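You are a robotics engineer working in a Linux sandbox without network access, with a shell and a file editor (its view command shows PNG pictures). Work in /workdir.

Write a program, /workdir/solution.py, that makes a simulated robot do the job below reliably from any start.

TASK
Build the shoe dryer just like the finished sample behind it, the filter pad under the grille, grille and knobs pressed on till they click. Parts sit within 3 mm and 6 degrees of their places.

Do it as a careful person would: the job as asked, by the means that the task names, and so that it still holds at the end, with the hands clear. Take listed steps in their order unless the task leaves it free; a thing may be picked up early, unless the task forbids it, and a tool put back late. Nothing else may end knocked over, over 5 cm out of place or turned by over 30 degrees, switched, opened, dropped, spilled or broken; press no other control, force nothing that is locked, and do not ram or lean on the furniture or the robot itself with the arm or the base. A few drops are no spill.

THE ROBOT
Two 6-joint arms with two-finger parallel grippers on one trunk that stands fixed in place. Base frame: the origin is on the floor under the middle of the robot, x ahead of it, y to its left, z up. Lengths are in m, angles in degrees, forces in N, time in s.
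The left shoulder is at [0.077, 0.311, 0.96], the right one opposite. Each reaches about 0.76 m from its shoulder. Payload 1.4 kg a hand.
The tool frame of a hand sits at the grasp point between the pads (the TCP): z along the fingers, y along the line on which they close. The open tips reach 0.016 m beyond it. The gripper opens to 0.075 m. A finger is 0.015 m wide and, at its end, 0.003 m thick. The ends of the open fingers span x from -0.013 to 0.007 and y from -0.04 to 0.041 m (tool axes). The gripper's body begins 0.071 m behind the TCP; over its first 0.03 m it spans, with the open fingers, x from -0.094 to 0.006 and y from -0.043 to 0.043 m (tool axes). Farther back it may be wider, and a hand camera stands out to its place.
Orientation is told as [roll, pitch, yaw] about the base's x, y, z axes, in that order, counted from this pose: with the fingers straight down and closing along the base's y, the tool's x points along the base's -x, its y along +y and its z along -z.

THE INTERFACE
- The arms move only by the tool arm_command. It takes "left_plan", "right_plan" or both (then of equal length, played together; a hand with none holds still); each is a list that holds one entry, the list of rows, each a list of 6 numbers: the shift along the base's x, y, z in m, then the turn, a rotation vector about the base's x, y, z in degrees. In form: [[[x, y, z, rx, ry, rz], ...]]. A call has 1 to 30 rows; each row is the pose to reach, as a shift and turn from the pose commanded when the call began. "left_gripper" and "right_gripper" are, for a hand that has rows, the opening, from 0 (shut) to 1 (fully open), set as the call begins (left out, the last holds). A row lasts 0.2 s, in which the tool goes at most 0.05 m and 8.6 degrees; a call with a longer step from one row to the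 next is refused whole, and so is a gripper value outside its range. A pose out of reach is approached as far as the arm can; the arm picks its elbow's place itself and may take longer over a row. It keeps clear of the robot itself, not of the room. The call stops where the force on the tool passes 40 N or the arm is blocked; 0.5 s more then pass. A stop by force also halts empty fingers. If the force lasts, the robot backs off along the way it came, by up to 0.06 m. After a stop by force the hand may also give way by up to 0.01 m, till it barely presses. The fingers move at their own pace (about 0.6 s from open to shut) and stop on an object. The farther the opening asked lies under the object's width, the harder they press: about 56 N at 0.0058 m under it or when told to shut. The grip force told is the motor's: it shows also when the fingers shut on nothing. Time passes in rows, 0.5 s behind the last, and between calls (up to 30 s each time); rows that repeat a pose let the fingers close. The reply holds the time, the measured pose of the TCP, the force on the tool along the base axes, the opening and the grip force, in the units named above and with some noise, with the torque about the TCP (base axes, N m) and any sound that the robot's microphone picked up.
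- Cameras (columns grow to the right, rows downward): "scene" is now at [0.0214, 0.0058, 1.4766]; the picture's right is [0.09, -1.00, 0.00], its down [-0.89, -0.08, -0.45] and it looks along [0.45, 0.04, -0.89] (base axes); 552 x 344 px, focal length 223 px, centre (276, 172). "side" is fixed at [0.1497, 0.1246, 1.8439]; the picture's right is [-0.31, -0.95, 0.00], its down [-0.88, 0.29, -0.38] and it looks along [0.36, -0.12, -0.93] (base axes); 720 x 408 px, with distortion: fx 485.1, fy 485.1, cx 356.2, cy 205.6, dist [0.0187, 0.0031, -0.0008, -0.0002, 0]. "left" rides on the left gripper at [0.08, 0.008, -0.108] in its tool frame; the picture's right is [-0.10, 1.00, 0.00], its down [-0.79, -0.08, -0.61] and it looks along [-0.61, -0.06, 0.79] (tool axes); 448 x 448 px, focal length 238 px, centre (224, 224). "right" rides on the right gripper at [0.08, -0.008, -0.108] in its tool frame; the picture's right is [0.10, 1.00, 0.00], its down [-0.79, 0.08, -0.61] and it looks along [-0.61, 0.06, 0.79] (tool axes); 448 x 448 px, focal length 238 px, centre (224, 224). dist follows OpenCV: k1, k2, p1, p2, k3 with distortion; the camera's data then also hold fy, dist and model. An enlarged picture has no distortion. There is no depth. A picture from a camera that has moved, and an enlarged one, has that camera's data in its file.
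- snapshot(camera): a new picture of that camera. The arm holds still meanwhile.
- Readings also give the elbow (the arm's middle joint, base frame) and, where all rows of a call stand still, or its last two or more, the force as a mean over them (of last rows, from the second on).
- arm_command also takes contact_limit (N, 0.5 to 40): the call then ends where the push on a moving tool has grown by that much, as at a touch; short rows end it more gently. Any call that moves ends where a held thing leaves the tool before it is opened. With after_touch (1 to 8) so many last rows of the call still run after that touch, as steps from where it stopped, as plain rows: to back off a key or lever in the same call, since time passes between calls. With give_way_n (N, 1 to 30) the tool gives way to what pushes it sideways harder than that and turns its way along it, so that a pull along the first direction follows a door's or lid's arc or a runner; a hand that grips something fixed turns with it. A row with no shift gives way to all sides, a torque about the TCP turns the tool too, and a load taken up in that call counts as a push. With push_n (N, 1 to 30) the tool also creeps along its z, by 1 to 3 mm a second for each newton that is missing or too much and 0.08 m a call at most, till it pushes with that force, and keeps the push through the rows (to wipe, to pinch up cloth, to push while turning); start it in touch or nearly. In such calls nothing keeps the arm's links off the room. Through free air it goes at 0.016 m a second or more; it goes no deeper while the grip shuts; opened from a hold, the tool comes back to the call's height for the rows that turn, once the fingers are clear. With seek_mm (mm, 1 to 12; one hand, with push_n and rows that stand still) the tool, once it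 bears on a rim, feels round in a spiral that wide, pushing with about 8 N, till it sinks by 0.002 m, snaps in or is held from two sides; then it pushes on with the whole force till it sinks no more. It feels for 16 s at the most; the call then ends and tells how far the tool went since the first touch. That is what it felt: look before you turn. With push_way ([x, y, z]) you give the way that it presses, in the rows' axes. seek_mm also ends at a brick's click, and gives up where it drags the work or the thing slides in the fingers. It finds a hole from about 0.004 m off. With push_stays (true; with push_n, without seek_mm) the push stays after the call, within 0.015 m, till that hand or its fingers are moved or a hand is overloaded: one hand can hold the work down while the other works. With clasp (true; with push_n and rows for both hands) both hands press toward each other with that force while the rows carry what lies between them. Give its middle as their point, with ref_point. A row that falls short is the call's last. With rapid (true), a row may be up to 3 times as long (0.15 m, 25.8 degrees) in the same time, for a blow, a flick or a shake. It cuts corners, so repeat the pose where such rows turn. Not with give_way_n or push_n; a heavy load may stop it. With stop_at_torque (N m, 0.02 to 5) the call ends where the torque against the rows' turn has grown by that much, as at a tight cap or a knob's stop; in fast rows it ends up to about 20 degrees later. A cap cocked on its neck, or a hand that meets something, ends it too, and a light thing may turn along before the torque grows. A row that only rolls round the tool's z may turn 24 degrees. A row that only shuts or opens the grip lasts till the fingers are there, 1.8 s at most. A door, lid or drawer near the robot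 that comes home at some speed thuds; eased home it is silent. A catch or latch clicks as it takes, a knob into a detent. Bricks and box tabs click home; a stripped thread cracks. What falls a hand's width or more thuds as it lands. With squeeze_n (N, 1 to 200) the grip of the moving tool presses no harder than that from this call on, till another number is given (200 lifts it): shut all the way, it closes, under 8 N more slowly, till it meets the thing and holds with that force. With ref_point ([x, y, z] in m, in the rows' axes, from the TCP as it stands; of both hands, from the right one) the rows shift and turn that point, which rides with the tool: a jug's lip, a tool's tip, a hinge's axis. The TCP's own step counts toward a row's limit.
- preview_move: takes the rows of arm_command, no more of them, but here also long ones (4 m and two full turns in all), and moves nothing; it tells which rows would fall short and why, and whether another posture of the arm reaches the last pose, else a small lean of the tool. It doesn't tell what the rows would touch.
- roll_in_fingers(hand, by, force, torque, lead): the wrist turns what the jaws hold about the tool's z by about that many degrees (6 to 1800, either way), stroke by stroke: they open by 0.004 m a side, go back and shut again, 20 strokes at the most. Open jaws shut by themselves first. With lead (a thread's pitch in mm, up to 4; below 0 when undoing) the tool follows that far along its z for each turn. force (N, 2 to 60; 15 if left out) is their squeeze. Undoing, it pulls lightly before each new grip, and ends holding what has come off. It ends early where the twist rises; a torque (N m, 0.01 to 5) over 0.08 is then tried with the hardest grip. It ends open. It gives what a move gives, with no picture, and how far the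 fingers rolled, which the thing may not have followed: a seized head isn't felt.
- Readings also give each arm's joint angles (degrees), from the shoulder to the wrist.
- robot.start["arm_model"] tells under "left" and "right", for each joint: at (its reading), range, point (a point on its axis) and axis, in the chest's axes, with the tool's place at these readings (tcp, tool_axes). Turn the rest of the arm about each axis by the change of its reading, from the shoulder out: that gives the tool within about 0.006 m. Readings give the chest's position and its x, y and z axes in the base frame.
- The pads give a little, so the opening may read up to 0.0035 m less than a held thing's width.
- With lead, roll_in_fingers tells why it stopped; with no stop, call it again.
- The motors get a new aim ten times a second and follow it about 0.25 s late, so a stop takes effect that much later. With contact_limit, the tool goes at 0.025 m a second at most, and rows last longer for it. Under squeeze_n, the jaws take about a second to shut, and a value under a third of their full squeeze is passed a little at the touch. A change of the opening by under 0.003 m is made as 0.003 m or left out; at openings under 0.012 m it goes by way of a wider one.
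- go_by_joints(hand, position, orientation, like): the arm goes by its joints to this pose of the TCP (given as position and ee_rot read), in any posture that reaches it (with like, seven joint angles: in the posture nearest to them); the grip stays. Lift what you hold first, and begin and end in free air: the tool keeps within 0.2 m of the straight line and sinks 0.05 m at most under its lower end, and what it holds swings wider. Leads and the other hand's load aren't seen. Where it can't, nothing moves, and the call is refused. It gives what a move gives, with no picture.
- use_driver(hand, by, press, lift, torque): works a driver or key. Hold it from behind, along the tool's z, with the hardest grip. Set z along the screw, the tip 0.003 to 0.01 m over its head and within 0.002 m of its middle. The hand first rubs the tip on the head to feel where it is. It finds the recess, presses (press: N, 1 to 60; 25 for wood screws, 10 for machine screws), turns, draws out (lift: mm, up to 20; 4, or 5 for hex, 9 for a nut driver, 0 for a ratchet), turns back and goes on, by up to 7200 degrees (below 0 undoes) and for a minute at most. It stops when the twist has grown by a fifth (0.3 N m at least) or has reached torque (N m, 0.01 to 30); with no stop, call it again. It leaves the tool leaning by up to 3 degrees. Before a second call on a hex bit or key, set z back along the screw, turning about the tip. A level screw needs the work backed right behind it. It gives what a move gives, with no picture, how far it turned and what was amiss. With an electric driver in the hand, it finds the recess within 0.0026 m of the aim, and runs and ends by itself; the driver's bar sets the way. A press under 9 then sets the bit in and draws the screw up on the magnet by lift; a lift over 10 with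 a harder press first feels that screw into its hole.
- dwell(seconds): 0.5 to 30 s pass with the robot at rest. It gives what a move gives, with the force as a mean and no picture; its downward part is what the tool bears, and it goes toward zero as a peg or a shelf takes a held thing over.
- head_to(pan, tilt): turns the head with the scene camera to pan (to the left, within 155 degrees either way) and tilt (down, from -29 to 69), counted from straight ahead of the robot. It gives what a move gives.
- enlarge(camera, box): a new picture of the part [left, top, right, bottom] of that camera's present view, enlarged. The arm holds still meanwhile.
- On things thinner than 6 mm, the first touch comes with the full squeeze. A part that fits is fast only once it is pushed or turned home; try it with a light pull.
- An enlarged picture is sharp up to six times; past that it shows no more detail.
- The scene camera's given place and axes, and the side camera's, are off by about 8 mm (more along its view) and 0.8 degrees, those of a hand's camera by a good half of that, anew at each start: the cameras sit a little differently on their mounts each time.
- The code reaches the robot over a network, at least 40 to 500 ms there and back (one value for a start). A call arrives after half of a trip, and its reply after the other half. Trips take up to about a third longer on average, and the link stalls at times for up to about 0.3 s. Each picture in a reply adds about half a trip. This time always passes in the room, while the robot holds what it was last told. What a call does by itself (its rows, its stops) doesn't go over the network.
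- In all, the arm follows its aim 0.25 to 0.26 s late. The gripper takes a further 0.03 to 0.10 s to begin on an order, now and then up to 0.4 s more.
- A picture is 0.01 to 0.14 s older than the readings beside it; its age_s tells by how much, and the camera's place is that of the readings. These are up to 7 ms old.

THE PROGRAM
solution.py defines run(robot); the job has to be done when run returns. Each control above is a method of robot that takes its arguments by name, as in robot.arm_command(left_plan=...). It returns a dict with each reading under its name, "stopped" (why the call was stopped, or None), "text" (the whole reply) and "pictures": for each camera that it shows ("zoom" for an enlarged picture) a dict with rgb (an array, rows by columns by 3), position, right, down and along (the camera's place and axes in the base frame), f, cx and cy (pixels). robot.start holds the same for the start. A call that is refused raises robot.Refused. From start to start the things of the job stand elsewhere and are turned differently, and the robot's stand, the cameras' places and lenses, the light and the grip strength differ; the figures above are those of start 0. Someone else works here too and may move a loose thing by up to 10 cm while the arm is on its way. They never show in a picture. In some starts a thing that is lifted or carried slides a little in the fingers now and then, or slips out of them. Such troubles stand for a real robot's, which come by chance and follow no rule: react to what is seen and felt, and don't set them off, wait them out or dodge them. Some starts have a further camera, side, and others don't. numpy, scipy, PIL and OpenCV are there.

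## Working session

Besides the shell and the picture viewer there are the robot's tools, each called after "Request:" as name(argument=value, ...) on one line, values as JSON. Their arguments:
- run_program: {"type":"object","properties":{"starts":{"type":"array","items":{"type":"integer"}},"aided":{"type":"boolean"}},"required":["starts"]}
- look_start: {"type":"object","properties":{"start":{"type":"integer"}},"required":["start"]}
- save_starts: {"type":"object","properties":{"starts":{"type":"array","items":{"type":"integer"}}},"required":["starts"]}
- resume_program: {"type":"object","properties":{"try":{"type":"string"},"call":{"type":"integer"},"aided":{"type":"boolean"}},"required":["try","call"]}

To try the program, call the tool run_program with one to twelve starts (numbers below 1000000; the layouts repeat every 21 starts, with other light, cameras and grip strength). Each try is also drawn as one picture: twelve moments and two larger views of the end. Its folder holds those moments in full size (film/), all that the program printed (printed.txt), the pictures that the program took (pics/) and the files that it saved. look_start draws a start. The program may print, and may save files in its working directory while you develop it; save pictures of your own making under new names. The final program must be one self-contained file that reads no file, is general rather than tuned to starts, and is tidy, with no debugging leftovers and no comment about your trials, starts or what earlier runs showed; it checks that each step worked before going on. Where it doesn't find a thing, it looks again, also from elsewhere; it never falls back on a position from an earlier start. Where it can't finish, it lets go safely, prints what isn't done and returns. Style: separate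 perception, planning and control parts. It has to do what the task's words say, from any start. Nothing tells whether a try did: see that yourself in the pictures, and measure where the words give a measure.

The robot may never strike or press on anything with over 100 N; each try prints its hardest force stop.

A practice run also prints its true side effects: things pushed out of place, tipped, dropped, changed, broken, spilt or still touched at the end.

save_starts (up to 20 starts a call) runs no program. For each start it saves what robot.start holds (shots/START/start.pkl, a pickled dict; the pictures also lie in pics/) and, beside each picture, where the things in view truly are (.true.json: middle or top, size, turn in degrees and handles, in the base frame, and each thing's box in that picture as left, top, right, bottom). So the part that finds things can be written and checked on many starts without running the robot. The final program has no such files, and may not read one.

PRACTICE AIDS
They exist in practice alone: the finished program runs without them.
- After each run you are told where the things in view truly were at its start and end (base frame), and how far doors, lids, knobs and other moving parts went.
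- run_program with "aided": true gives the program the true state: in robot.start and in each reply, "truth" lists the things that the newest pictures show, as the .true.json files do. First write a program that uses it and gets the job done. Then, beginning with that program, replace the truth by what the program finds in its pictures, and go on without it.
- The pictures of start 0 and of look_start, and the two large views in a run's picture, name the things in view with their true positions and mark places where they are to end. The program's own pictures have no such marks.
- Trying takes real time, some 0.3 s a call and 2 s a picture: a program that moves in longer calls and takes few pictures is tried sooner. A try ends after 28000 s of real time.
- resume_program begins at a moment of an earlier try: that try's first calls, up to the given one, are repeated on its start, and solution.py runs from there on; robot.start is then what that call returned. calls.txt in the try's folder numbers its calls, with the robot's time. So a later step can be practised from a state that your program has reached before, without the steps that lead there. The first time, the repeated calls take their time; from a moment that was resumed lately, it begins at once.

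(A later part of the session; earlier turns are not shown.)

```bash
cd /workdir && cat src/c_edges.py src/d_finding.py
```

```text
# ======================================================================================================
# Perception: fitting a shape's edges to a picture
# ======================================================================================================


def camera_pose(picture):
    return pose(np.array([picture["right"], picture["down"], picture["along"]]).T, picture["position"])


def intrinsics(f, centre):
    return np.array([[f, 0, centre[0]], [0, f, centre[1]], [0, 0, 1]])


def project(camera, f, centre, points):
    p = apply(inv(camera), points)
    return p[..., :2] / np.maximum(p[..., 2:], 1e-3) * f + centre


class View:
    """A picture, with the pose T that its camera is believed to have had."""

    def __init__(self, rgb, f, centre, T, shown=None):
        self.rgb, self.f, self.centre, self.T = rgb, f, np.asarray(centre), T
        self.shown = np.ones(rgb.shape[:2], np.uint8) if shown is None else shown
        self.size = np.array(rgb.shape[1::-1])
        self.image = cv2.GaussianBlur(rgb.astype(np.float32), (0, 0), 0.8)
        self.cache = {}

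    @classmethod
    def of(cls, picture, T, gains=1.0):
        rgb = np.clip(picture["rgb"] * gains, 0, 255).astype(np.uint8)
        return cls(rgb, picture["f"], (picture["cx"] - 0.5, picture["cy"] - 0.5), T)

    def facing(self, point, radius, size):
        """The part of the view within the radius round a point, as a camera aimed at that point would see it."""
        way = point - self.T[:3, 3]
        T = moved(self.T, np.r_[0, 0, 0, turn_between(self.T[:3, 2], way)])
        f, centre = size / 2 * norm(way) / radius, np.full(2, (size - 1) / 2)
        source = intrinsics(self.f, self.centre) @ self.T[:3, :3].T @ T[:3, :3] @ inv(intrinsics(f, centre))
        image = cv2.GaussianBlur(self.rgb, (0, 0), 0.4 * self.f / f) if self.f > 1.5 * f else self.rgb
        flags = cv2.INTER_LINEAR | cv2.WARP_INVERSE_MAP
        rgb = cv2.warpPerspective(image, source, (size, size), flags=flags, borderMode=cv2.BORDER_REPLICATE)
        return View(rgb, f, centre, T, cv2.warpPerspective(self.shown, source, (size, size), flags=flags))

    def pixels(self, points, T=np.eye(4)):
        return project(inv(T) @ self.T, self.f, self.centre, points)

    def rays(self, pixels):
        flat = (np.asarray(pixels, float) - self.centre) / self.f
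        return np.concatenate([flat, np.ones(flat.shape[:-1] + (1,))], -1) @ self.T[:3, :3].T

    def on_level(self, pixels, z):
        """Where the pixels' rays meet the level plane at height z."""
        rays = self.rays(pixels)
        return self.T[:3, 3] + rays * (z - self.T[2, 3]) / np.minimum(rays[..., 2:], -1e-3)

    def holds(self, pixels, border=4):
        return ((pixels > border) & (pixels < self.size - 1 - border)).all(-1)


def likeness(view, colour):
    """For each pixel, from 0 to 1, how well it matches a colour."""
    if colour not in view.cache:
        hue, saturation, value = cv2.split(cv2.cvtColor(view.image / 255, cv2.COLOR_RGB2HSV))
        saturation *= value / (value + 0.02)
        match = 0
        for (h0, h1), (s0, s1), (v0, v1) in COLOURS[colour]:
            beyond = [(abs((hue - (h0 + h1) / 2 + 180) % 360 - 180) - (h1 - h0) / 2) / 6 - (h1 - h0 == 360),
                      (s0 - saturation) / 0.14 - (s0 == 0), (saturation - s1) / 0.14 - (s1 == 1),
                      (v0 - value) / 0.1 - (v0 == 0), (value - v1) / 0.14 - (v1 == 1)]
            match = np.maximum(match, np.clip(0.5 - np.maximum.reduce(beyond), 0, 1))
        view.cache[colour] = match.astype(np.float32)
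    return view.cache[colour]


def silhouette(view, things):
    """Mask of the pixels that (shape, pose) pairs cover."""
    mask = np.zeros(view.rgb.shape[:2], np.uint8)
    for shape, T in things:
        for solid in shape.solids:
            if apply(inv(view.T) @ T, solid)[:, 2].min() > 0.005:
                corners = np.clip(view.pixels(solid, T), -2e4, 2e4)
                cv2.fillConvexPoly(mask, cv2.convexHull((corners * 16).astype(np.int32)), 1, shift=4)
    return mask


def grown(mask, by):
    disc = cv2.getStructuringElement(cv2.MORPH_ELLIPSE, (2 * abs(by) + 1,) * 2)
    return (cv2.dilate if by > 0 else cv2.erode)(mask, disc)


def lookup(image, pixels):
    x, y = pixels[..., 0].astype(np.float32), pixels[..., 1].astype(np.float32)
    return cv2.remap(image, x, y, cv2.INTER_LINEAR, borderMode=cv2.BORDER_REPLICATE)


def hidden(points, eye, shape):
    """Which points a shape hides from the eye, all in the shape's frame."""
    way, length = unit(eye - points), norm(eye - points)
    out = np.zeros(len(points), bool)
    along = ((shape.middle - points) * way).sum(1, keepdims=True)
    near = np.flatnonzero(norm(points + along * way - shape.middle) < shape.radius)
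    for planes in shape.planes if len(near) else ():
        height = points[near] @ planes[:, :3].T + planes[:, 3] + 5e-5
        slope = way[near] @ planes[:, :3].T
        t = -height / np.where(abs(slope) < 1e-9, 1e-9, slope)
        enter, leave = np.where(slope <= -1e-9, t, -9).max(1), np.where(slope > -1e-9, t, 9).min(1)
        out[near] |= np.maximum(enter, 6e-4) < np.minimum(leave, length[near])
    if len(shape.pits):
        at_rim = points[:, :2] - way[:, :2] * points[:, 2:] / np.maximum(way[:, 2:], 1e-3)
        within = [(abs(p[:, None] - shape.pits[:, 2:]) < shape.pits[:, :2] / 2).all(2) for p in (at_rim, points[:, :2])]
        out &= ~((within[0] & within[1]).any(1) & (points[:, 2] < 0))
    return out


@dataclass
class EdgePoints:
    points: np.ndarray    # in the shape's frame
    pixels: np.ndarray
    normals: np.ndarray   # in the picture: into a marking, out of an outline
    outline: np.ndarray
    marking: np.ndarray


def edge_points(shape, T, view, others=(), gap=5, most=500):
    """Points along those edges of a shape that the view shows; `others` are (shape, pose) pairs in the way."""
    eye = (inv(T) @ view.T)[:3, 3]
    facing = np.einsum("ekj,ej->ek", shape.normals, eye - shape.ends[:, 0]) > 0
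    outline = facing[:, 0] != facing[:, 1]
    edges = np.flatnonzero(outline | (facing[:, 0] & shape.crease))
    ahead = (apply(inv(view.T) @ T, shape.ends[edges])[..., 2] > 0.01).all(1)
    ends = view.pixels(shape.ends[edges], T)
    length = np.minimum(norm(ends[:, 1] - ends[:, 0]), 3000) * ahead
    total = np.r_[0, np.cumsum(length)]
    at = np.arange(gap / 2, total[-1], gap)
    k = np.searchsorted(total, at) - 1
    edges, share = edges[k], ((at - total[k]) / length[k])[:, None]
    points = shape.ends[edges, 0] * (1 - share) + shape.ends[edges, 1] * share
    keep = np.flatnonzero(view.holds(view.pixels(points, T)))
    keep = keep[::1 + len(keep) // most]
    keep = keep[~hidden(points[keep], eye, shape)]
    for other, where in others:
        X = inv(where) @ T
        keep = keep[~hidden(apply(X, points[keep]), apply(X, eye[None])[0], other)]
    edges, points = edges[keep], points[keep]
    pixels = view.pixels(points, T)
    tangent = unit(view.pixels(points + 1e-4 * unit(shape.ends[edges, 1] - shape.ends[edges, 0]), T) - pixels)
    normals = np.c_[tangent[:, 1], -tangent[:, 0]]
    outward = view.pixels(points + 1e-4 * shape.normals[edges].sum(1), T) - pixels
    normals[outline[edges] & ((outward * normals).sum(1) < 0)] *= -1
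    return EdgePoints(points, pixels, normals, outline[edges], shape.marking[edges])


def find_edges(view, seen, reach, colour=None):
    """For each edge point: how far along its normal the likeliest edge lies, and how clear it is (0 to 1)."""
    steps = np.arange(-np.ceil(2 * reach) - 3, np.ceil(2 * reach) + 4)
    line = seen.pixels[:, None] + steps[:, None] * seen.normals[:, None]
    aside = 1.5 * seen.normals[:, None, ::-1] * [-1, 1]
    profile = sum(lookup(view.image, line + k * aside) for k in (-1, 0, 1)) / 3
    change = profile[:, 2:] - profile[:, :-2]
    slope = norm(change)
    slope[seen.marking[:, None] & (change.sum(2) > 0)] = 0
    peaks = np.zeros_like(slope)
    peaks[:, 1:-1] = slope[:, 1:-1] * ((slope[:, 1:-1] >= slope[:, 2:]) & (slope[:, 1:-1] > slope[:, :-2]))
    strength = np.maximum(peaks * 14 / np.sqrt(norm(profile[:, 1:-1]) + 60) - 5, 0)
    clear = np.minimum(strength / 25, 1)
    merit = np.sqrt(strength) * np.exp(-0.5 * (steps[1:-1] / reach) ** 2)
    if colour:
        inside = lookup(likeness(view, colour), line[:, 1:-1] - 2.5 * seen.normals[:, None])
        fitting = np.where(seen.marking[:, None], 1, 0.15 + 0.85 * inside)
        merit, clear = merit * fitting, clear * fitting
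    i, k = np.arange(len(merit)), merit.argmax(1).clip(1, merit.shape[1] - 2)
    a, b, c = slope[i, k - 1], slope[i, k], slope[i, k + 1]
    return steps[k + 1] + np.clip(0.5 * (a - c) / np.minimum(a - 2 * b + c, -1e-6), -0.5, 0.5), clear[i, k]


def edge_jacobian(view, T, points, normals):
    """Pixels that each point moves along its normal for a twist of the shape in its own frame."""
    M = inv(view.T) @ T
    p = apply(M, points)
    pull = np.c_[normals, -(normals * p[:, :2] / p[:, 2:]).sum(1)] * view.f / p[:, 2:] @ M[:3, :3]
    return np.c_[pull, np.cross(points, pull)]


@dataclass
class Fit:
    T: np.ndarray
    quality: float = 0.0   # share of the edge points that lie on an edge of the picture
    count: int = 0
    information: np.ndarray = field(default_factory=lambda: np.zeros((6, 6)))


def fit_shape(shape, guess, sigma, views, others=(), colour=None, start=None, reaches=(6, 4, 3, 2, 1.5)):
    """The pose near the guess (standard deviations sigma, in the shape's frame) that fits the views best."""
    T = guess if start is None else start
    prior = np.diag(1 / np.asarray(sigma) ** 2) if np.ndim(sigma) == 1 else inv(sigma)
    result = Fit(T)
    for reach in reaches:
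        matches = []
        for view in views:
            seen = edge_points(shape, T, view, others)
            if len(seen.points) >= 5:
                offset, clear = find_edges(view, seen, reach, colour)
                matches.append((view, seen, seen.pixels + offset[:, None] * seen.normals, clear))
        if not matches:
            return Fit(T)
        for softness in (0.8, 0.6, 0.45):
            information, pull, hits = np.zeros((6, 6)), -prior @ untwist(inv(guess) @ T), []
            for view, seen, targets, clear in matches:
                miss = ((targets - view.pixels(seen.points, T)) * seen.normals).sum(1)
                J = edge_jacobian(view, T, seen.points, seen.normals)
                weight = clear / (1 + (miss / (reach * softness)) ** 2) ** 2 / 4
                information += J.T @ (J * weight[:, None])
                pull += J.T @ (weight * miss)
                hits.append(np.minimum(3 * clear, 1) * (abs(miss) < 1.3))
            T = T @ twist(np.linalg.solve(prior + information, pull))
        hits = np.concatenate(hits)
        result = Fit(T, float(hits.mean()), len(hits), information)
    return result


# ======================================================================================================
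# Perception: finding things
# ======================================================================================================


def middle_of(shape, T):
    return T[:3, :3] @ shape.middle + T[:3, 3]


def edge_layers(view):
    """Eight maps of how clear an edge of each direction is, smeared so that a near miss still counts."""
    dx, dy = cv2.Sobel(view.image, -1, 1, 0) / 8, cv2.Sobel(view.image, -1, 0, 1) / 8
    xx, xy, yy = (dx * dx).sum(2), (dx * dy).sum(2), (dy * dy).sum(2)
    size = np.sqrt(xx + yy) * 14 / np.sqrt(norm(view.image) + 60)
    clear, angle = size / (size + 10), 0.5 * np.arctan2(2 * xy, xx - yy)
    layers = [grown(clear * np.cos(angle - k * np.pi / 8) ** 8, 1) for k in range(8)]
    return [np.where(view.shown, cv2.GaussianBlur(layer, (0, 0), 0.9), 0.25) for layer in layers]


def scan(kind, poses, view, reach, others=(), level=True, best=3):
    """Slides each pose by up to `reach` across the view and returns the likeliest results.

    With `level` the poses keep their height, else their distance from the camera.
    """
    shape, middle = kind.shape, middle_of(kind.shape, poses[0])
    distance = norm(middle - view.T[:3, 3])
    pixel = np.clip(shape.radius / 32, 0.7 * MM, 2 * MM)
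    radius = shape.radius * distance / max(distance - shape.radius, distance / 2) + 6 * pixel
    window = view.facing(middle, radius + reach, int(2 * (radius + reach) / pixel))
    span = int(reach / pixel) + 1
    colour = np.where(window.shown, likeness(window, kind.colour), 0.4)
    layers = np.pad(np.array(edge_layers(window) + [colour], np.float32), ((0, 0), (span, span), (span, span)), "edge")
    slid = np.lib.stride_tricks.sliding_window_view(layers, (2 * span + 1,) * 2, axis=(1, 2))

    def mean(layer, pixels):
        x, y = np.clip(pixels.round().astype(int), 0, window.size - 1).T
        return slid[layer, y, x].mean(0) if len(x) else 0

    results = []
    for T in poses:
        seen = edge_points(shape, T, window, others, gap=4, most=150)
        if len(seen.points) < 8:
            continue
        rim, outward = seen.pixels[seen.outline], seen.normals[seen.outline]
        direction = np.round(np.arctan2(seen.normals[:, 1], seen.normals[:, 0]) * 8 / np.pi).astype(int) % 8
        score = mean(direction, seen.pixels) + 0.5 * mean(8, rim - 3 * outward) - 0.35 * mean(8, rim + 3 * outward)
        y, x = np.unravel_index(score.argmax(), score.shape)
        here = middle_of(shape, T)
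        pixels = window.pixels(here[None]) + [x - span, y - span]
        there = window.on_level(pixels, here[2]) if level else view.T[:3, 3] + unit(window.rays(pixels)) * norm(here - view.T[:3, 3])
        results.append((score.max(), shift(*there[0] - here) @ T))
    return [T for _, T in sorted(results, key=lambda result: -result[0])[:best]]


def bare_pixels(shape, T, view, others):
    """Masks of a shape's silhouette, and of what the other things leave visible of it."""
    own = silhouette(view, [(shape, T)])
    nearer = [(s, X) for s, X in others if hidden(apply(inv(X) @ T, shape.skin), (inv(X) @ view.T)[:3, 3], s).any()]
    bare = own & view.shown & ~grown(silhouette(view, [thing for thing in nearer if thing[0] is not BASE]), 1)
    for _, X in (thing for thing in nearer if thing[0] is BASE):
        above = apply(inv(X) @ T, shape.points)
        if abs(above[:, :2].mean(0) / BASE.high[:2]).max() < 1:
            above[:, 2] = np.maximum(above[:, 2], -0.003)
            bare &= cv2.fillConvexPoly(np.zeros_like(own), cv2.convexHull(view.pixels(above, X).astype(np.int32)), 1)
        else:
            bare &= ~silhouette(view, [(BASE, X)])
    return own, bare


def window_on(shape, T, view):
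    return view.facing(middle_of(shape, T), 1.25 * shape.radius + 5 * MM, 128)


def visible_share(shape, T, view, others):
    own, bare = bare_pixels(shape, T, window_on(shape, T, view), others)
    return bare.sum() / max(own.sum(), 1)


def colour_agreement(kind, T, view, others=()):
    """From 0 to 1: the part's colour should fill its silhouette and end at its outline."""
    window = window_on(kind.shape, T, view)
    own, bare = bare_pixels(kind.shape, T, window, others)
    inside = (grown(own, -2) & bare) > 0
    around = (grown(own, 6) & ~grown(own, 2) & window.shown & ~grown(silhouette(window, others), 1)) > 0
    colour = likeness(window, kind.colour)
    if inside.sum() <= 0.12 * own.sum():
        return 0.0
    return float(colour[inside].mean() * (1 - (colour[around].mean() if around.any() else 0)))


@dataclass
class Finding:
    kind: Kind
    T: np.ndarray
    score: float = 0.0
    fit: Fit = None


def own_axes(T, sigma):
    """Covariance in the frame T of errors whose standard deviations are given along the outer frame's axes."""
    turn = np.kron(np.eye(2), T[:3, :3])
    return turn.T @ np.diag(sigma ** 2) @ turn


def reaches_for(view, T, slack):
    """How far to look for edges, round by round, when they may be off by the length `slack`."""
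    pixels = slack * view.f / norm(T[:3, 3] - view.T[:3, 3])
    return [r for r in (20, 14, 9, 6) if r < pixels] + [4, 3, 2, 1.5]


def locate(kind, poses, view, reach, sigma, others=(), level=True, best=3):
    """The pose that the view bears out best, starting from rough poses; sigma is along the world's axes."""
    found = Finding(kind, poses[0])
    starts = scan(kind, poses, view, reach, others, level, best)
    if kind is SHOE and level and len(poses) > 1:
        starts += [T @ SHOE_REVERSED for T in starts[:1]]
    for T in starts:
        reaches = reaches_for(view, T, max(4 * MM, kind.shape.radius / 12))
        fit = fit_shape(kind.shape, T, own_axes(T, sigma), [view], others, kind.colour, reaches=reaches)
        score = (fit.quality + colour_agreement(kind, fit.T, view, others)) / 2
        if score > found.score:
            found = Finding(kind, fit.T, score, fit)
    return found


def resting_poses(kind, rest, pixel, level, view):
    """A part lying in one way on a level top, seen at a pixel, in all its directions."""
    height = level + middle_of(kind.shape, rest)[2]
    x, y, _ = view.on_level([pixel], height)[0]
    same = np.sum((rest @ kind.twins @ inv(rest))[:, 2, 2] > 0.99)
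    return shift(x, y, level) @ rot(2, np.arange(0, 360 / same - 1, 15) * DEG) @ rest


def seeds(view, colour, free, scale, most):
    """The middles of the patches of a colour within the mask `free`, which the caller may shrink meanwhile."""
    taken = np.zeros_like(free)
    for _ in range(most):
        density = cv2.blur(likeness(view, colour) * (free & ~taken), (scale, scale))
        _, peak, _, pixel = cv2.minMaxLoc(cv2.blur(density, (scale, scale)))
        if peak < 0.3:
            return
        cv2.circle(taken, pixel, int(1.3 * scale), 1, -1)
        yield pixel


def level_mask(view, T, w, d, z, x=0, y=0):
    """Mask of a level rectangle, given in mm in the frame T."""
    corners = apply(T, rect(w, d, z, x, y) * MM)
    outline = np.concatenate([np.linspace(a, b, 20) for a, b in zip(corners, np.roll(corners, 1, axis=0))])
    outline = outline[apply(inv(view.T), outline)[:, 2] > 0.03]
    mask = np.zeros_like(view.shown)
    if len(outline):
        cv2.fillConvexPoly(mask, cv2.convexHull(view.pixels(outline).astype(np.int32)), 1)
    return mask & view.shown


def pixel_scale(view, length, level):
    return max(int(length * view.f / norm(view.on_level([view.size / 2], level)[0] - view.T[:3, 3])), 2)


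ON_A_TOP = spread([6, 6, 1], [0.5, 0.5, 10])
USUAL_HEIGHT = 0.78   # of the base's top on a work bench; the search starts there


def find_base(view, others):
    """The empty base: a white box with six dark openings, with its front toward the robot."""
    best = Finding(DRYER_BASE, None)
    free = level_mask(view, np.eye(4), 2000, 2000, USUAL_HEIGHT / MM) & ~silhouette(view, others)
    for pixel in seeds(view, "white", free, pixel_scale(view, 0.07, USUAL_HEIGHT), 40):
        for level in USUAL_HEIGHT + np.array([0, -0.07, 0.07]):
            x, y, _ = view.on_level([pixel], level)[0]
            if np.hypot(x, y) < 0.95 and best.score < 0.7:
                poses = shift(x, y, level) @ rot(2, np.arctan2(y, x) + np.arange(-138, -40, 8) * DEG)
                finding = locate(DRYER_BASE, poses, view, 0.1, spread(40, [1.5, 1.5, 6]), others, best=2)
                best = max(best, finding, key=lambda f: f.score)
    return best


def find_sample(view, base, others):
    """The sample's base: a white box like the empty one, on a plinth behind it."""
    best = Finding(SAMPLE_BASE, None)
    free = level_mask(view, base, 900, 450, 50, y=350) & ~silhouette(view, [*others, (BASE, base)])
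    for pixel in seeds(view, "white", free, pixel_scale(view, 0.04, base[2, 3]), 12):
        for level in base[2, 3] + np.arange(0.02, 0.11, 0.02) if best.score < 0.68 else ():
            poses = pose(base[:3, :3], view.on_level([pixel], level)[0]) @ rot(2, np.array([0, -5, 5]) * DEG)
            finding = locate(SAMPLE_BASE, poses, view, 0.12, spread(20, [0.3, 0.3, 4]), others, best=1)
            best = max(best, finding, key=lambda f: f.score)
    return best


def read_sample(view, sample, others):
    """The seats that the sample shows filled, in the order to fill them: low and front before high and back."""

    def seat(kind, spot, height, under=None, turn=0):
        return Seat(kind, shift(*np.r_[spot, height] * MM) @ rot(2, turn * DEG), under)

    def likelihood(seats):
        return sum(locate(s.kind, [sample @ s.place], view, 2 * MM, spread(1.5, 0.5), [*others, (BASE, sample)]
                          + [(t.kind.shape, sample @ t.place) for t in seats if t is not s], best=1).score for s in seats)

    def columns(spot):
        for duct in (LONG_DUCT, SHORT_DUCT):
            below, height = seat(duct, spot, -SOCKET_DEPTH), duct.shape.high[2] / MM - SOCKET_DEPTH - SPIGOT
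            for nozzle, turn in ((MITTEN, 0), (SHOE, 0), (SHOE, 180)):
                yield [below, seat(nozzle, spot, height, below, turn)]

    pad = seat(PAD, WELL, -SOCKET_DEPTH)
    knobs = max(([seat(kind, pin, 1) for kind, pin in zip(order, PINS)]
                 for order in itertools.permutations((HEAT_KNOB, TIMER_KNOB))), key=likelihood)
    uprights = [max(columns(spot), key=likelihood) for spot in DUCT_SOCKETS]
    seats = [pad, seat(GRILLE, WELL, 0, pad), *knobs, seat(CEDAR, SLOT, -SOCKET_DEPTH)]
    for duct in (SHORT_DUCT, LONG_DUCT):
        seats += [column[k] for k in (0, 1) for column in uprights if column[0].kind is duct]
    return seats


def find_parts(view, wanted, free, base, known):
    """Finds parts of the wanted kinds where the mask `free` allows. `known` holds (shape, pose) pairs."""
    found, free = [], free.copy()
    table, on_base = base[2, 3] - BASE_HEIGHT * MM, silhouette(view, [(BASE, base)])
    for colour in COLOURS:
        kinds = [kind for kind in dict.fromkeys(wanted) if kind.colour == colour]
        needed, good = sum(kind in kinds for kind in wanted), 0
        for pixel in seeds(view, colour, free, pixel_scale(view, 0.014, table), 3 * needed + 10 if kinds else 0):
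            others = known + [(f.kind.shape, f.T) for f in found]
            best = Finding(None, None)
            levels = (table, base[2, 3]) if on_base[pixel[::-1]] else (table,)
            for fallen, level in itertools.product((False, True), levels):
                for kind in kinds if best.score < 0.8 else ():
                    for rest in kind.rests[1:] if fallen else kind.rests[:1]:
                        poses = resting_poses(kind, rest, pixel, level, view)
                        finding = locate(kind, poses, view, kind.shape.radius * 0.8 + 5 * MM, ON_A_TOP, others)
                        over_base = abs(middle_of(kind.shape, inv(base) @ finding.T)[:2] / BASE.high[:2]).max() < 1
                        finding.score -= 0.08 * fallen + 0.1 * over_base + (over_base == (level == table))
                        best = max(best, finding, key=lambda f: f.score)
            if best.score > 0.58:
                found.append(best)
                free &= ~grown(silhouette(view, [(best.kind.shape, best.T)]), 2)
                good += best.score > 0.75
            if good >= needed:
                break
    found.sort(key=lambda f: -f.score)
    return [f for k, f in enumerate(found) if sum(g.kind is f.kind for g in found[:k]) < wanted.count(f.kind)]


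def best_fit(kind, guesses, covariance, views, others, slack):
    """The best of the fits from each guess, as seen in the first view."""
    best = Finding(kind, guesses[0])
    for T in guesses:
        fit = fit_shape(kind.shape, T, covariance, views, others, kind.colour, reaches=reaches_for(views[0], T, slack))
        score = 0.7 * fit.quality + 0.3 * colour_agreement(kind, fit.T, views[0], others)
        best = max(best, Finding(kind, fit.T, score, fit), key=lambda f: f.score)
    return best


def find_held(kind, tool, hold, views, others, turns=(0,)):
    """A part in the fingers. It may have slid between them, or turned upright by one of `turns` (degrees)."""
    def doubt(slide, swing):
        lever = adjoint(inv(hold) @ shift(z=PINCH))
        return lever @ np.diag(spread([slide, 1, slide], [0.8, swing, 0.8 + 5 * (len(turns) > 1)]) ** 2) @ lever.T

    T = tool @ hold
    best = best_fit(kind, [T], doubt(2, 2), views, others, 0.003)
    if best.score < 0.75 or len(turns) > 1:
        pinch = tool @ shift(z=PINCH)
        swung = [moved(pinch, np.r_[0, 0, 0, 0, 0, turn * DEG]) @ rot(1, swing * DEG) @ inv(pinch) @ T
                 for turn in turns for swing in range(-28, 29, 7)]
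        starts = scan(kind, swung, views[0], 0.014, others, level=False)
        wide = best_fit(kind, starts, doubt(5, 6) + np.diag(spread(0, 3 * (len(turns) > 1)) ** 2), views, others, 0.004) if starts else best
        best = wide if wide.score > best.score + 0.06 else best
    return best if best.score > 0.45 else None


def find_standing(kind, T, views, others):
    best = best_fit(kind, [T], spread(2, 2.5), views, others, 0.004)
    return best if best.score > 0.45 else None
```

```bash
cd /workdir && cat src/e_eyes.py dev/debug.py
```

```text
# ======================================================================================================
# Perception: the cameras and what they tell about the scene
# ======================================================================================================


class Link:
    """The robot and its latest readings."""

    def __init__(self, robot):
        self.robot, self.reply = robot, robot.start

    def call(self, control, **arguments):
        self.reply = {**self.reply, **getattr(self.robot, control)(**arguments)}
        return self.reply

    def tool(self, hand):
        turn = Rotation.from_euler("xyz", self.reply[hand + "_ee_rot"], degrees=True).as_matrix()
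        return pose(turn, self.reply[hand + "_position"]) @ TOOL_DOWN

    def joints(self, hand):
        return solve(SIDES[hand], self.tool(hand))

    def opening(self, hand):
        return self.reply[hand + "_grip_width"]


class Camera:
    """Gives views that are balanced on the white base. `correct` turns a told camera pose into the believed one."""

    def __init__(self, link, name, told, correct):
        picture = link.robot.start["pictures"][name]
        self.link, self.name, self.told, self.correct = link, name, told, correct
        self.f, self.centre = picture["f"], np.array([picture["cx"], picture["cy"]])
        self.size, self.gains = np.array(picture["rgb"].shape[1::-1]), np.ones(3, np.float32)

    def view(self, picture):
        return View.of(picture, self.correct(camera_pose(picture)), self.gains)

    def whole(self):
        return self.view(self.link.call("snapshot", camera=self.name)["pictures"][self.name])

    def part(self, corner, span):
        corner = np.clip(corner, 0, self.size - span)
        box = [float(v) for v in np.r_[corner, np.minimum(corner + span, self.size)]]
        return self.view(self.link.call("enlarge", camera=self.name, box=box)["pictures"]["zoom"])

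    def bounds(self, points):
        pixels = project(self.correct(self.told()), self.f, self.centre, points).clip(0, self.size)
        return (pixels.min(0) + pixels.max(0)) / 2, np.ptp(pixels, axis=0)

    def close(self, shape, T, margin):
        """An enlarged view of a shape and a margin round it."""
        points = apply(T, shape.skin)[:, None] + margin * np.vstack([np.eye(3), -np.eye(3)])
        middle, extent = self.bounds(points.reshape(-1, 3))
        span = max((extent / self.size).max(), 1 / 6) * self.size
        return self.whole() if span[0] > 0.9 * self.size[0] else self.part(middle - span / 2, span)

    def mosaic(self, points, zoom=3):
        """Enlarged views that cover the points, joined into one."""
        middle, extent = self.bounds(points)
        span = self.size / zoom
        counts = np.clip(np.ceil(extent / span - 0.05), 1, zoom).astype(int)
        first = np.round(np.clip(middle - counts * span / 2, 0, self.size - counts * span) * zoom) / zoom
        rows = [[self.part(first + span * [i, j], span) for i in range(counts[0])] for j in range(counts[1])]
        rgb = np.vstack([np.hstack([tile.rgb for tile in row]) for row in rows])
        return View(rgb, rows[0][0].f, rows[0][0].centre, rows[0][0].T)

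    def balance(self, view, base, others):
        top = view.image[(level_mask(view, base, 240, 114, 0) & ~grown(silhouette(view, others), 3)) > 0]
        top = top[(top.max(1) < 247) & (top.min(1) > 110)]
        if len(top) > 500:
            white = np.median(top, axis=0) / self.gains
            self.gains = (white.mean() / white).astype(np.float32)


class Eyes:
    """Keeps the scene up to date. The head camera's first view of the base fixes the world's frame."""

    def __init__(self, link):
        self.link, self.scene, self.phantoms = link, None, []
        self.head_pose, self.head_error = camera_pose(link.robot.start["pictures"]["scene"]), np.eye(4)
        self.head = Camera(link, "scene", lambda: self.head_pose, lambda told: told @ self.head_error)
        self.models, self.cameras = {}, {}
        for hand, side in SIDES.items():
            lens = inv(link.tool(hand)) @ camera_pose(link.robot.start["pictures"][hand])
            model = self.models[hand] = ArmModel(side, lens, link.reply["head pan, tilt"][0] * DEG)
            self.cameras[hand] = Camera(link, hand, lambda hand=hand, lens=lens: link.tool(hand) @ lens,
                                        lambda told, model=model: model.camera(solve(model.side, told @ inv(model.lens))))

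    def arm_things(self, hand):
        model, q = self.models[hand], self.link.joints(hand)
        return model.things(q, self.link.opening(hand)) + [(CAMERA_ARM, model.tool(q))]

    def robot_things(self):
        return [(TRUNK, np.eye(4))] + [thing for hand in SIDES for thing in self.arm_things(hand)]

    def own_fingers(self, hand, view):
        return hand_things(view.T @ inv(self.models[hand].mount), self.link.opening(hand))

    def aim_head(self, pan, tilt):
        self.link.call("head_to", pan=float(pan), tilt=float(np.clip(tilt, -29, 69)))
        self.head_pose = self.head.whole().T @ inv(self.head_error)

    def discover(self):
        """Finds the base and reads the sample. Tells whether both were seen."""
        view = self.head.whole()
        view = View(cv2.resize(view.rgb, None, fx=2, fy=2, interpolation=cv2.INTER_CUBIC), 2 * view.f, 2 * view.centre + 0.5, view.T)
        rough = find_base(view, self.robot_things())
        if rough.score < 0.55:
            return False
        x, y, z = (rough.T @ shift(y=0.04))[:3, 3] - view.T[:3, 3]
        self.aim_head(np.arctan2(y, x) / DEG, np.arctan2(-z, np.hypot(x, y)) / DEG)
        others = self.robot_things()
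        view = self.head.close(BASE, rough.T, 0.03)
        base = locate(DRYER_BASE, [rough.T], view, 0.03, spread(20, [1, 1, 3]), others)
        if base.score < 0.55:
            return False
        self.head.balance(view, base.T, others)
        level = moved(base.T, np.r_[0, 0, 0, turn_between(base.T[:3, 2], UP)])
        self.head_error = inv(self.head_pose) @ level @ inv(base.T) @ view.T
        sample = find_sample(self.head.mosaic(apply(level, cuboid(0.5, 0.25, 0, 0.1, y=0.3))), level, others)
        if sample.score < 0.5:
            return False
        seats = read_sample(self.head.close(FINISHED, sample.T, 0.005), sample.T, others)
        things = [(PLINTH, sample.T), (BASE, sample.T)] + [(seat.kind.shape, sample.T @ seat.place) for seat in seats]
        self.scene = Scene(level, things, seats)
        for model in self.models.values():
            model.face(np.arctan2(level[1, 1], level[0, 1]))
        return True

    def survey(self):
        """Checks the base and all known parts with the head camera, and looks for the parts that are missing."""
        scene, robot = self.scene, self.robot_things()
        view = self.head.mosaic(apply(scene.base, np.vstack([WORK_AREA, cuboid(0.8, 0.36, -0.05, 0.09)])))
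        self.follow_base(view, robot)
        for part in list(scene.parts):
            others = robot + scene.things([part])
            if visible_share(part.kind.shape, part.T, view, others) < 0.4:
                continue
            if part in scene.loose:
                finding = locate(part.kind, [part.T], view, 0.005, ON_A_TOP, others, best=1)
                if finding.score > 0.55:
                    part.T = finding.T if norm(difference(part.T, finding.T)[:3]) > 0.002 else part.T
                else:
                    scene.remove(part)
            elif colour_agreement(part.kind, part.T, view, others) < 0.1:
                scene.remove(part)
        self.search(view, robot)

    def follow_base(self, view, robot):
        scene = self.scene
        others = robot + scene.things()[1:]
        base = locate(DRYER_BASE, [scene.base], view, 0.01, spread([5, 5, 0.1], [0.05, 0.05, 3]), others, best=1)
        if base.fit is None or base.fit.quality < 0.5:
            turned = scene.base @ rot(2, np.arange(-30, 31, 5) * DEG)
            wide = locate(DRYER_BASE, turned, view, 0.12, spread([9, 9, 0.1], [0.05, 0.05, 5]), robot)
            base = wide if wide.score > max(base.score + 0.1, 0.55) else Finding(DRYER_BASE, scene.base)
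        if norm(apply(base.T, BASE.points) - apply(scene.base, BASE.points)).max() > 0.002:
            for seat in scene.seats:
                if seat.part:
                    seat.part.T = base.T @ inv(scene.base) @ seat.part.T
            scene.base = base.T

    def search(self, view, robot):
        scene = self.scene
        if scene.missing():
            known = robot + scene.things()
            covered = silhouette(view, [thing for thing in known if thing[0] is not BASE] + self.phantoms)
            free = level_mask(view, scene.base, *np.ptp(WORK_AREA, axis=0)[:2] / MM + [60, 100], -BASE_HEIGHT, y=45)
            free &= ~grown(covered, 2)
            found = find_parts(view, scene.missing(), free, scene.base, known)
            scene.parts += [Part(finding.kind, finding.T) for finding in found]

    def search_by_hand(self, hand):
        view = self.cameras[hand].whole()
        self.search(view, self.own_fingers(hand, view))

    def calibrate(self, hand):
        """Learns about an arm's errors from one view of the base. Tells whether the base was seen well."""
        model, scene, camera = self.models[hand], self.scene, self.cameras[hand]
        view = camera.whole()
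        others = self.own_fingers(hand, view) + scene.things()[1:]
        unsure = np.sqrt(np.diag(model.doubt(model.joints_at(view.T), scene.base)))
        guesses = scene.base @ rot(2, np.array([0, -0.7, 0.7, -1.5, 1.5, -2.5, 2.5]) * unsure[5])
        base = locate(DRYER_BASE, guesses, view, min(3 * norm(unsure[:3]), 0.08), 2 * unsure.reshape(2, 3).max(1).repeat(3), others, level=False)
        if base.fit is None or base.fit.quality < 0.7 or base.fit.count < 60:
            return False
        model.learn(model.joints_at(view.T), scene.base, inv(view.T) @ base.T, base.fit.information)
        camera.balance(view, base.T, others)
        return True

    def part_on_table(self, hand, part, reach):
        """Where a part stands, as that arm has to take it; None if it isn't seen there."""
        kind = part.kind
        view = self.cameras[hand].close(kind.shape, part.T, reach + 0.008)
        others = self.own_fingers(hand, view) + self.scene.things([part])
        upright = part.T[2, 2] > 0.99
        guesses = [part.T]
        if reach > 0.01 and not (kind.turns > 2 and upright):
            guesses += [moved(part.T, np.r_[0, 0, 0, 0, 0, turn * DEG]) for turn in (-12, 12)]
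        sigma = spread([2.5, 2.5, 1.2], [0.6, 0.6, 4])
        finding = locate(kind, guesses, view, reach, sigma, others, best=1)
        return finding.T if finding.score > 0.55 else None

    def hold_of(self, hand, kind, hold, turns=(0,)):
        """A held part's pose in the tool's frame, given what it's believed to be; None if it isn't seen."""
        model = self.models[hand]
        tool = model.tool(self.link.joints(hand))
        view = self.cameras[hand].close(kind.shape, tool @ hold, 0.018)
        tool = view.T @ inv(model.mount)
        finding = find_held(kind, tool, hold, [view], self.own_fingers(hand, view), turns)
        return inv(tool) @ finding.T if finding else None

    def at_seat(self, hand, kind, seat, hold=None, T=None, learn=False):
        """Measures a part near its seat with the hand's and the head's camera.

        The part is either held (`hold`) or stands free near T. Returns its pose, the pose it is to have and its
        hold, or None if it isn't seen.
        """
        model, scene, camera = self.models[hand], self.scene, self.cameras[hand]
        goal, held = scene.base @ seat.place, hold is not None
        whole = camera.whole()
        q = model.joints_at(whole.T)
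        T = model.tool(q) @ hold if held else T
        near, above = camera.close(kind.shape, T, 0.016), self.head.close(kind.shape, T, 0.04)
        things = scene.things([part for part in scene.parts if part.T is T])[1:]

        others = self.own_fingers(hand, whole) + things + [(kind.shape, T)]
        base = fit_shape(BASE, scene.base, 2 * model.doubt(q, scene.base), [whole, near], others, reaches=(7, 5, 4, 3, 2, 1.5))
        if base.quality > 0.5:
            if learn:
                model.learn(q, scene.base, inv(whole.T) @ base.T, base.information)
            near.T = scene.base @ inv(base.T) @ near.T
        tool = near.T @ inv(model.mount)
        T = tool @ hold if held else T
        arm = self.own_fingers(hand, near) + self.arm_things(hand)[3:-1]
        base = fit_shape(BASE, scene.base, spread(0.5, 0.05), [above], arm + things + [(kind.shape, T)], reaches=(3, 2, 1.5))
        if base.quality > 0.5:
            above.T = scene.base @ inv(base.T) @ above.T

        views, others = [near, above], arm + things + [(BASE, scene.base)]
        if seat.under and seat.under.kind.colour == "grey":
            duct = seat.under.part
            rest = [thing for thing in others if thing[1] is not duct.T] + [(kind.shape, T)]
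            fit = fit_shape(duct.kind.shape, scene.base @ seat.under.place, spread([0.5, 0.5, 0.3], 0.7), views, rest,
                            duct.kind.colour, reaches=reaches_for(near, T, 0.002))
            goal = fit.T @ inv(seat.under.place) @ seat.place if fit.quality > 0.4 else goal
        finding = find_held(kind, tool, hold, views, others) if held else find_standing(kind, T, views, others)
        if not finding:
            return None
        goal = max(goal @ kind.twins, key=lambda twin: np.trace(twin[:3, :3].T @ finding.T[:3, :3]))
        return finding.T, goal, inv(tool) @ finding.T




# ---------------------------------------------------------------- development only
import time as _time, pickle as _pickle, traceback as _tb
np.set_printoptions(precision=1, suppress=True, linewidth=200)
_S = dict(truth=None, n=0, calls=0, b=None, t0=_time.time(), pics=[])
def _e(A, B): return difference(A, B) / spread(1, 1)
def _p(*a): print(f"[{_S['calls']}]", *a, flush=True)
def _wrap(owner, name):
    def deco(f):
        g = globals(); old = g[name] if owner is None else getattr(owner, name)
        new = lambda *a, **k: f(old, *a, **k)
        g.__setitem__(name, new) if owner is None else setattr(owner, name, new)
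    return deco
def _draw(v, items, others=(), text='', size=448):
    k = size / v.rgb.shape[0]; im = cv2.resize(v.rgb, None, fx=k, fy=k, interpolation=cv2.INTER_AREA)
    for (sh, T), col in zip(items, ((0, 255, 0), (255, 0, 255), (0, 255, 255))):
        for p in edge_points(sh, T, v, [o for o in others if o[0] is not sh or not np.allclose(o[1], T, atol=.02)], gap=5 / k, most=3000).pixels:
            cv2.circle(im, tuple(((p + .5) * k * 16 - 8).astype(int)), 12, col, -1, cv2.LINE_AA, 4)
    cv2.putText(im, text, (3, 14), 0, .5, (255, 255, 0)); return im
def _save(tag, ims):
    cv2.imwrite(f"d{_S['calls']:04d}_{tag}.jpg", np.hstack(ims)[..., ::-1], [cv2.IMWRITE_JPEG_QUALITY, 88])
def _true(kind, T):
    ts = [t for t in _S['truth'] or () if t['name'] == kind.name]
    if not ts: return ''
    c = middle_of(kind.shape, T); W = _S.get('W', np.eye(4)); c = apply(W, c[None])[0]
    t = min(ts, key=lambda t: norm(np.array(t['centre']) - c))
    return f"est-true {(c - t['centre']) * 1000} yaw {t['yaw']} tilt {t['tilt']}"
@_wrap(Link, 'call')
def _(old, self, control, **k):
    _S['calls'] += 1; r = old(self, control, **k)
    if r.get('truth'): _S['truth'] = r['truth']
    if control == 'arm_command':
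        h = [l for l in r['text'].split('\n') if 'heard' in l]
        if h or r['stopped']: _p('   !!', h, r['stopped'])
    return r
@_wrap(Eyes, 'discover')
def _(old, self):
    r = old(self)
    if r:
        B = self.scene.base; _p('base', B[:3, 3] * 1000, np.arctan2(B[1, 0], B[0, 0]) / DEG, [(s.kind.name[:5], round(s.place[0, 3] * 1000), round(s.place[0, 0])) for s in self.scene.seats[2:]], self.head.gains * 100)
    else: _p('discover failed')
    return r
@_wrap(Eyes, 'search')
def _(old, self, view, robot):
    before = list(self.scene.parts); miss = self.scene.missing(); old(self, view, robot)
    new = [p for p in self.scene.parts if p not in before]
    if miss:
        _p('search: missing', len(miss), 'found', [(p.kind.name, (p.T[:3, 3] * 1000).round().tolist(), round(p.T[2, 2], 1)) for p in new] if len(new) < 4 else len(new), 'still', [k.name for k in self.scene.missing()])
        im = view.rgb.copy()
        for p in self.scene.parts:
            for x in edge_points(p.kind.shape, p.T, view, gap=4).pixels: cv2.circle(im, tuple(x.round().astype(int)), 0, (0, 255, 0) if p in new else (255, 0, 255))
        _save('search', [im]); _pickle.dump((view.rgb, view.f, view.centre, view.T, self.scene.base, [(p.kind.name, p.T) for p in before], [k.name for k in miss]), open(f"s{_S['calls']:04d}.pkl", 'wb'))
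    if 'W' not in _S and _S['truth'] and len(self.scene.parts) > 8:
        A = np.array([middle_of(p.kind.shape, p.T) for p in self.scene.parts]); ts = _S['b'].link.robot.start['truth'] + _S['truth']
        Bm = np.array([min((t['centre'] for t in ts if t['name'] == p.kind.name), key=lambda c: norm(c - a), default=a) for p, a in zip(self.scene.parts, A)])
        x = least_squares(lambda x: (apply(twist(np.r_[x[:3], 0, 0, x[3]]), A) - Bm).ravel() * 1000, np.zeros(4), loss='soft_l1').x
        W = twist(np.r_[x[:3], 0, 0, x[3]]); B = W @ self.scene.base
        Bt = shift(*B[:2, 3].round(2), .79) @ rot(2, round(np.arctan2(B[1, 0], B[0, 0]) / DEG / 15) * 15 * DEG)
        _p('true base?', B[:3, 3] * 1000, _e(B, Bt)); _S['W'] = Bt @ inv(self.scene.base) if norm(_e(B, Bt)[:2]) < 2.5 else W
@_wrap(Builder, 'calibrate')
def _(old, self, arm):
    r = old(self, arm); m = arm.model
    if m.sightings: _p('calib', arm.hand, len(m.sightings), 'res', (np.array([untwist(a @ m.camera(q) @ s) for q, a, s, w in m.sightings]) / spread(1, 1)).std(0), m.errors / np.r_[[DEG] * 9, spread(1, 1), spread(1, 1)], self.eyes.cameras[arm.hand].gains * 100)
    return r
@_wrap(None, 'locate')
def _(old, kind, poses, view, reach, sigma, others=(), *a, **k):
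    r = old(kind, poses, view, reach, sigma, others, *a, **k); _S['loc'] = (r, view, others); return r
@_wrap(Eyes, 'calibrate')
def _(old, self, hand):
    r = old(self, hand); f, v, o = _S['loc']
    if not r: _p('  calib view failed', f.fit and (f.fit.quality, f.fit.count)); _save('calib', [_draw(v, [(BASE, f.T), (BASE, self.scene.base)], o)])
    return r
@_wrap(Eyes, 'part_on_table')
def _(old, self, hand, part, reach):
    r = old(self, hand, part, reach); f, v, o = _S['loc']
    _p(f'   look {f.score:.2f}', 'moved', _e(part.T, f.T), _true(part.kind, f.T), 'tool err', _e(_S['b'].arms[hand].tool, f.T @ _S['move'].grasp) if reach < .01 else '')
    _save('look', [_draw(v, [(part.kind.shape, f.T)], o, f'{f.score:.2f}')]); return r
@_wrap(None, 'best_fit')
def _(old, kind, guesses, cov, views, others, slack):
    r = old(kind, guesses, cov, views, others, slack); _S.setdefault('bf', []).append((r, views, others)); return r
def _last(kind, T, tag):
    L = _S.pop('bf'); f, views, o = next((x for x in L if T is not None and np.allclose(x[0].T, T)), L[0])
    _save(tag, [_draw(v, [(kind.shape, f.T), (BASE, _S['b'].scene.base)], o + [(kind.shape, f.T)], f'{f.score:.2f}') for v in views])
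    return '/'.join(f'{x[0].score:.2f}' for x in L)
@_wrap(Eyes, 'hold_of')
def _(old, self, hand, kind, hold, *a):
    r = old(self, hand, kind, hold, *a); pin = inv(hold) @ shift(z=PINCH)
    _p('   hold', _last(kind, None, 'hold'), r is not None and _e(hold @ pin, r @ pin), 'w', self.link.opening(hand)); return r
@_wrap(Eyes, 'at_seat')
def _(old, self, hand, kind, seat, hold=None, T=None, learn=False):
    r = old(self, hand, kind, seat, hold, T, learn); sc = _last(kind, r and r[0], 'seat')
    pin = inv(hold) @ shift(z=PINCH) if hold is not None else None
    _p('   seat' if hold is not None else '   left', sc, r and _e(r[1], r[0]), 'dhold', r and hold is not None and _e(hold @ pin, r[2] @ pin)[[0, 1, 2, 4]], r and _true(kind, r[0])); return r
@_wrap(Builder, 'lower')
def _(old, self, height):
    arm = self.load.arm; T0 = arm.tool; g = arm.glide; log = []
    def glide(T, *a):
        g(T, *a); log.append(f"{(T0[2, 3] - T[2, 3]) * 1000:.0f}:{(T0[2, 3] - arm.tool[2, 3]) * 1000:.1f}/{arm.push:.0f}N")
    arm.glide = glide
    try: r = old(self, height)
    finally: del arm.glide
    _p(f'   lower {height * 1000:.1f}', *log, r, _e(T0, arm.tool)[:2]); return r
@_wrap(Builder, 'carry_out')
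def _(old, self, m):
    _S['move'] = m; tl = lambda T: round(np.degrees(np.arccos(-T[2, 2])) * (1 if T[2, 0] <= 0 else -1))
    _p(f"== {m.part.kind.name} {self.working[m.arm].hand} {'seat' if m.seat else 'table'}{' skewed' * m.skewed} cost {m.cost:.1f} w {m.width * 1000:.0f} tilt {tl(m.part.T @ m.grasp)}>{tl(m.place @ m.grasp)} from {m.part.T[:3, 3] * 1000} to {m.place[:3, 3] * 1000} t={self.link.reply['t']:.0f} real={_time.time() - _S['t0']:.0f}")
    return old(self, m)
@_wrap(Builder, 'build')
def _(old, self):
    _S['b'] = self
    try: return old(self)
    except Exception: _tb.print_exc(); print(_tb.format_exc()); raise
    finally: _p(f"end t={self.link.reply['t']:.0f} real={_time.time() - _S['t0']:.0f}")
```

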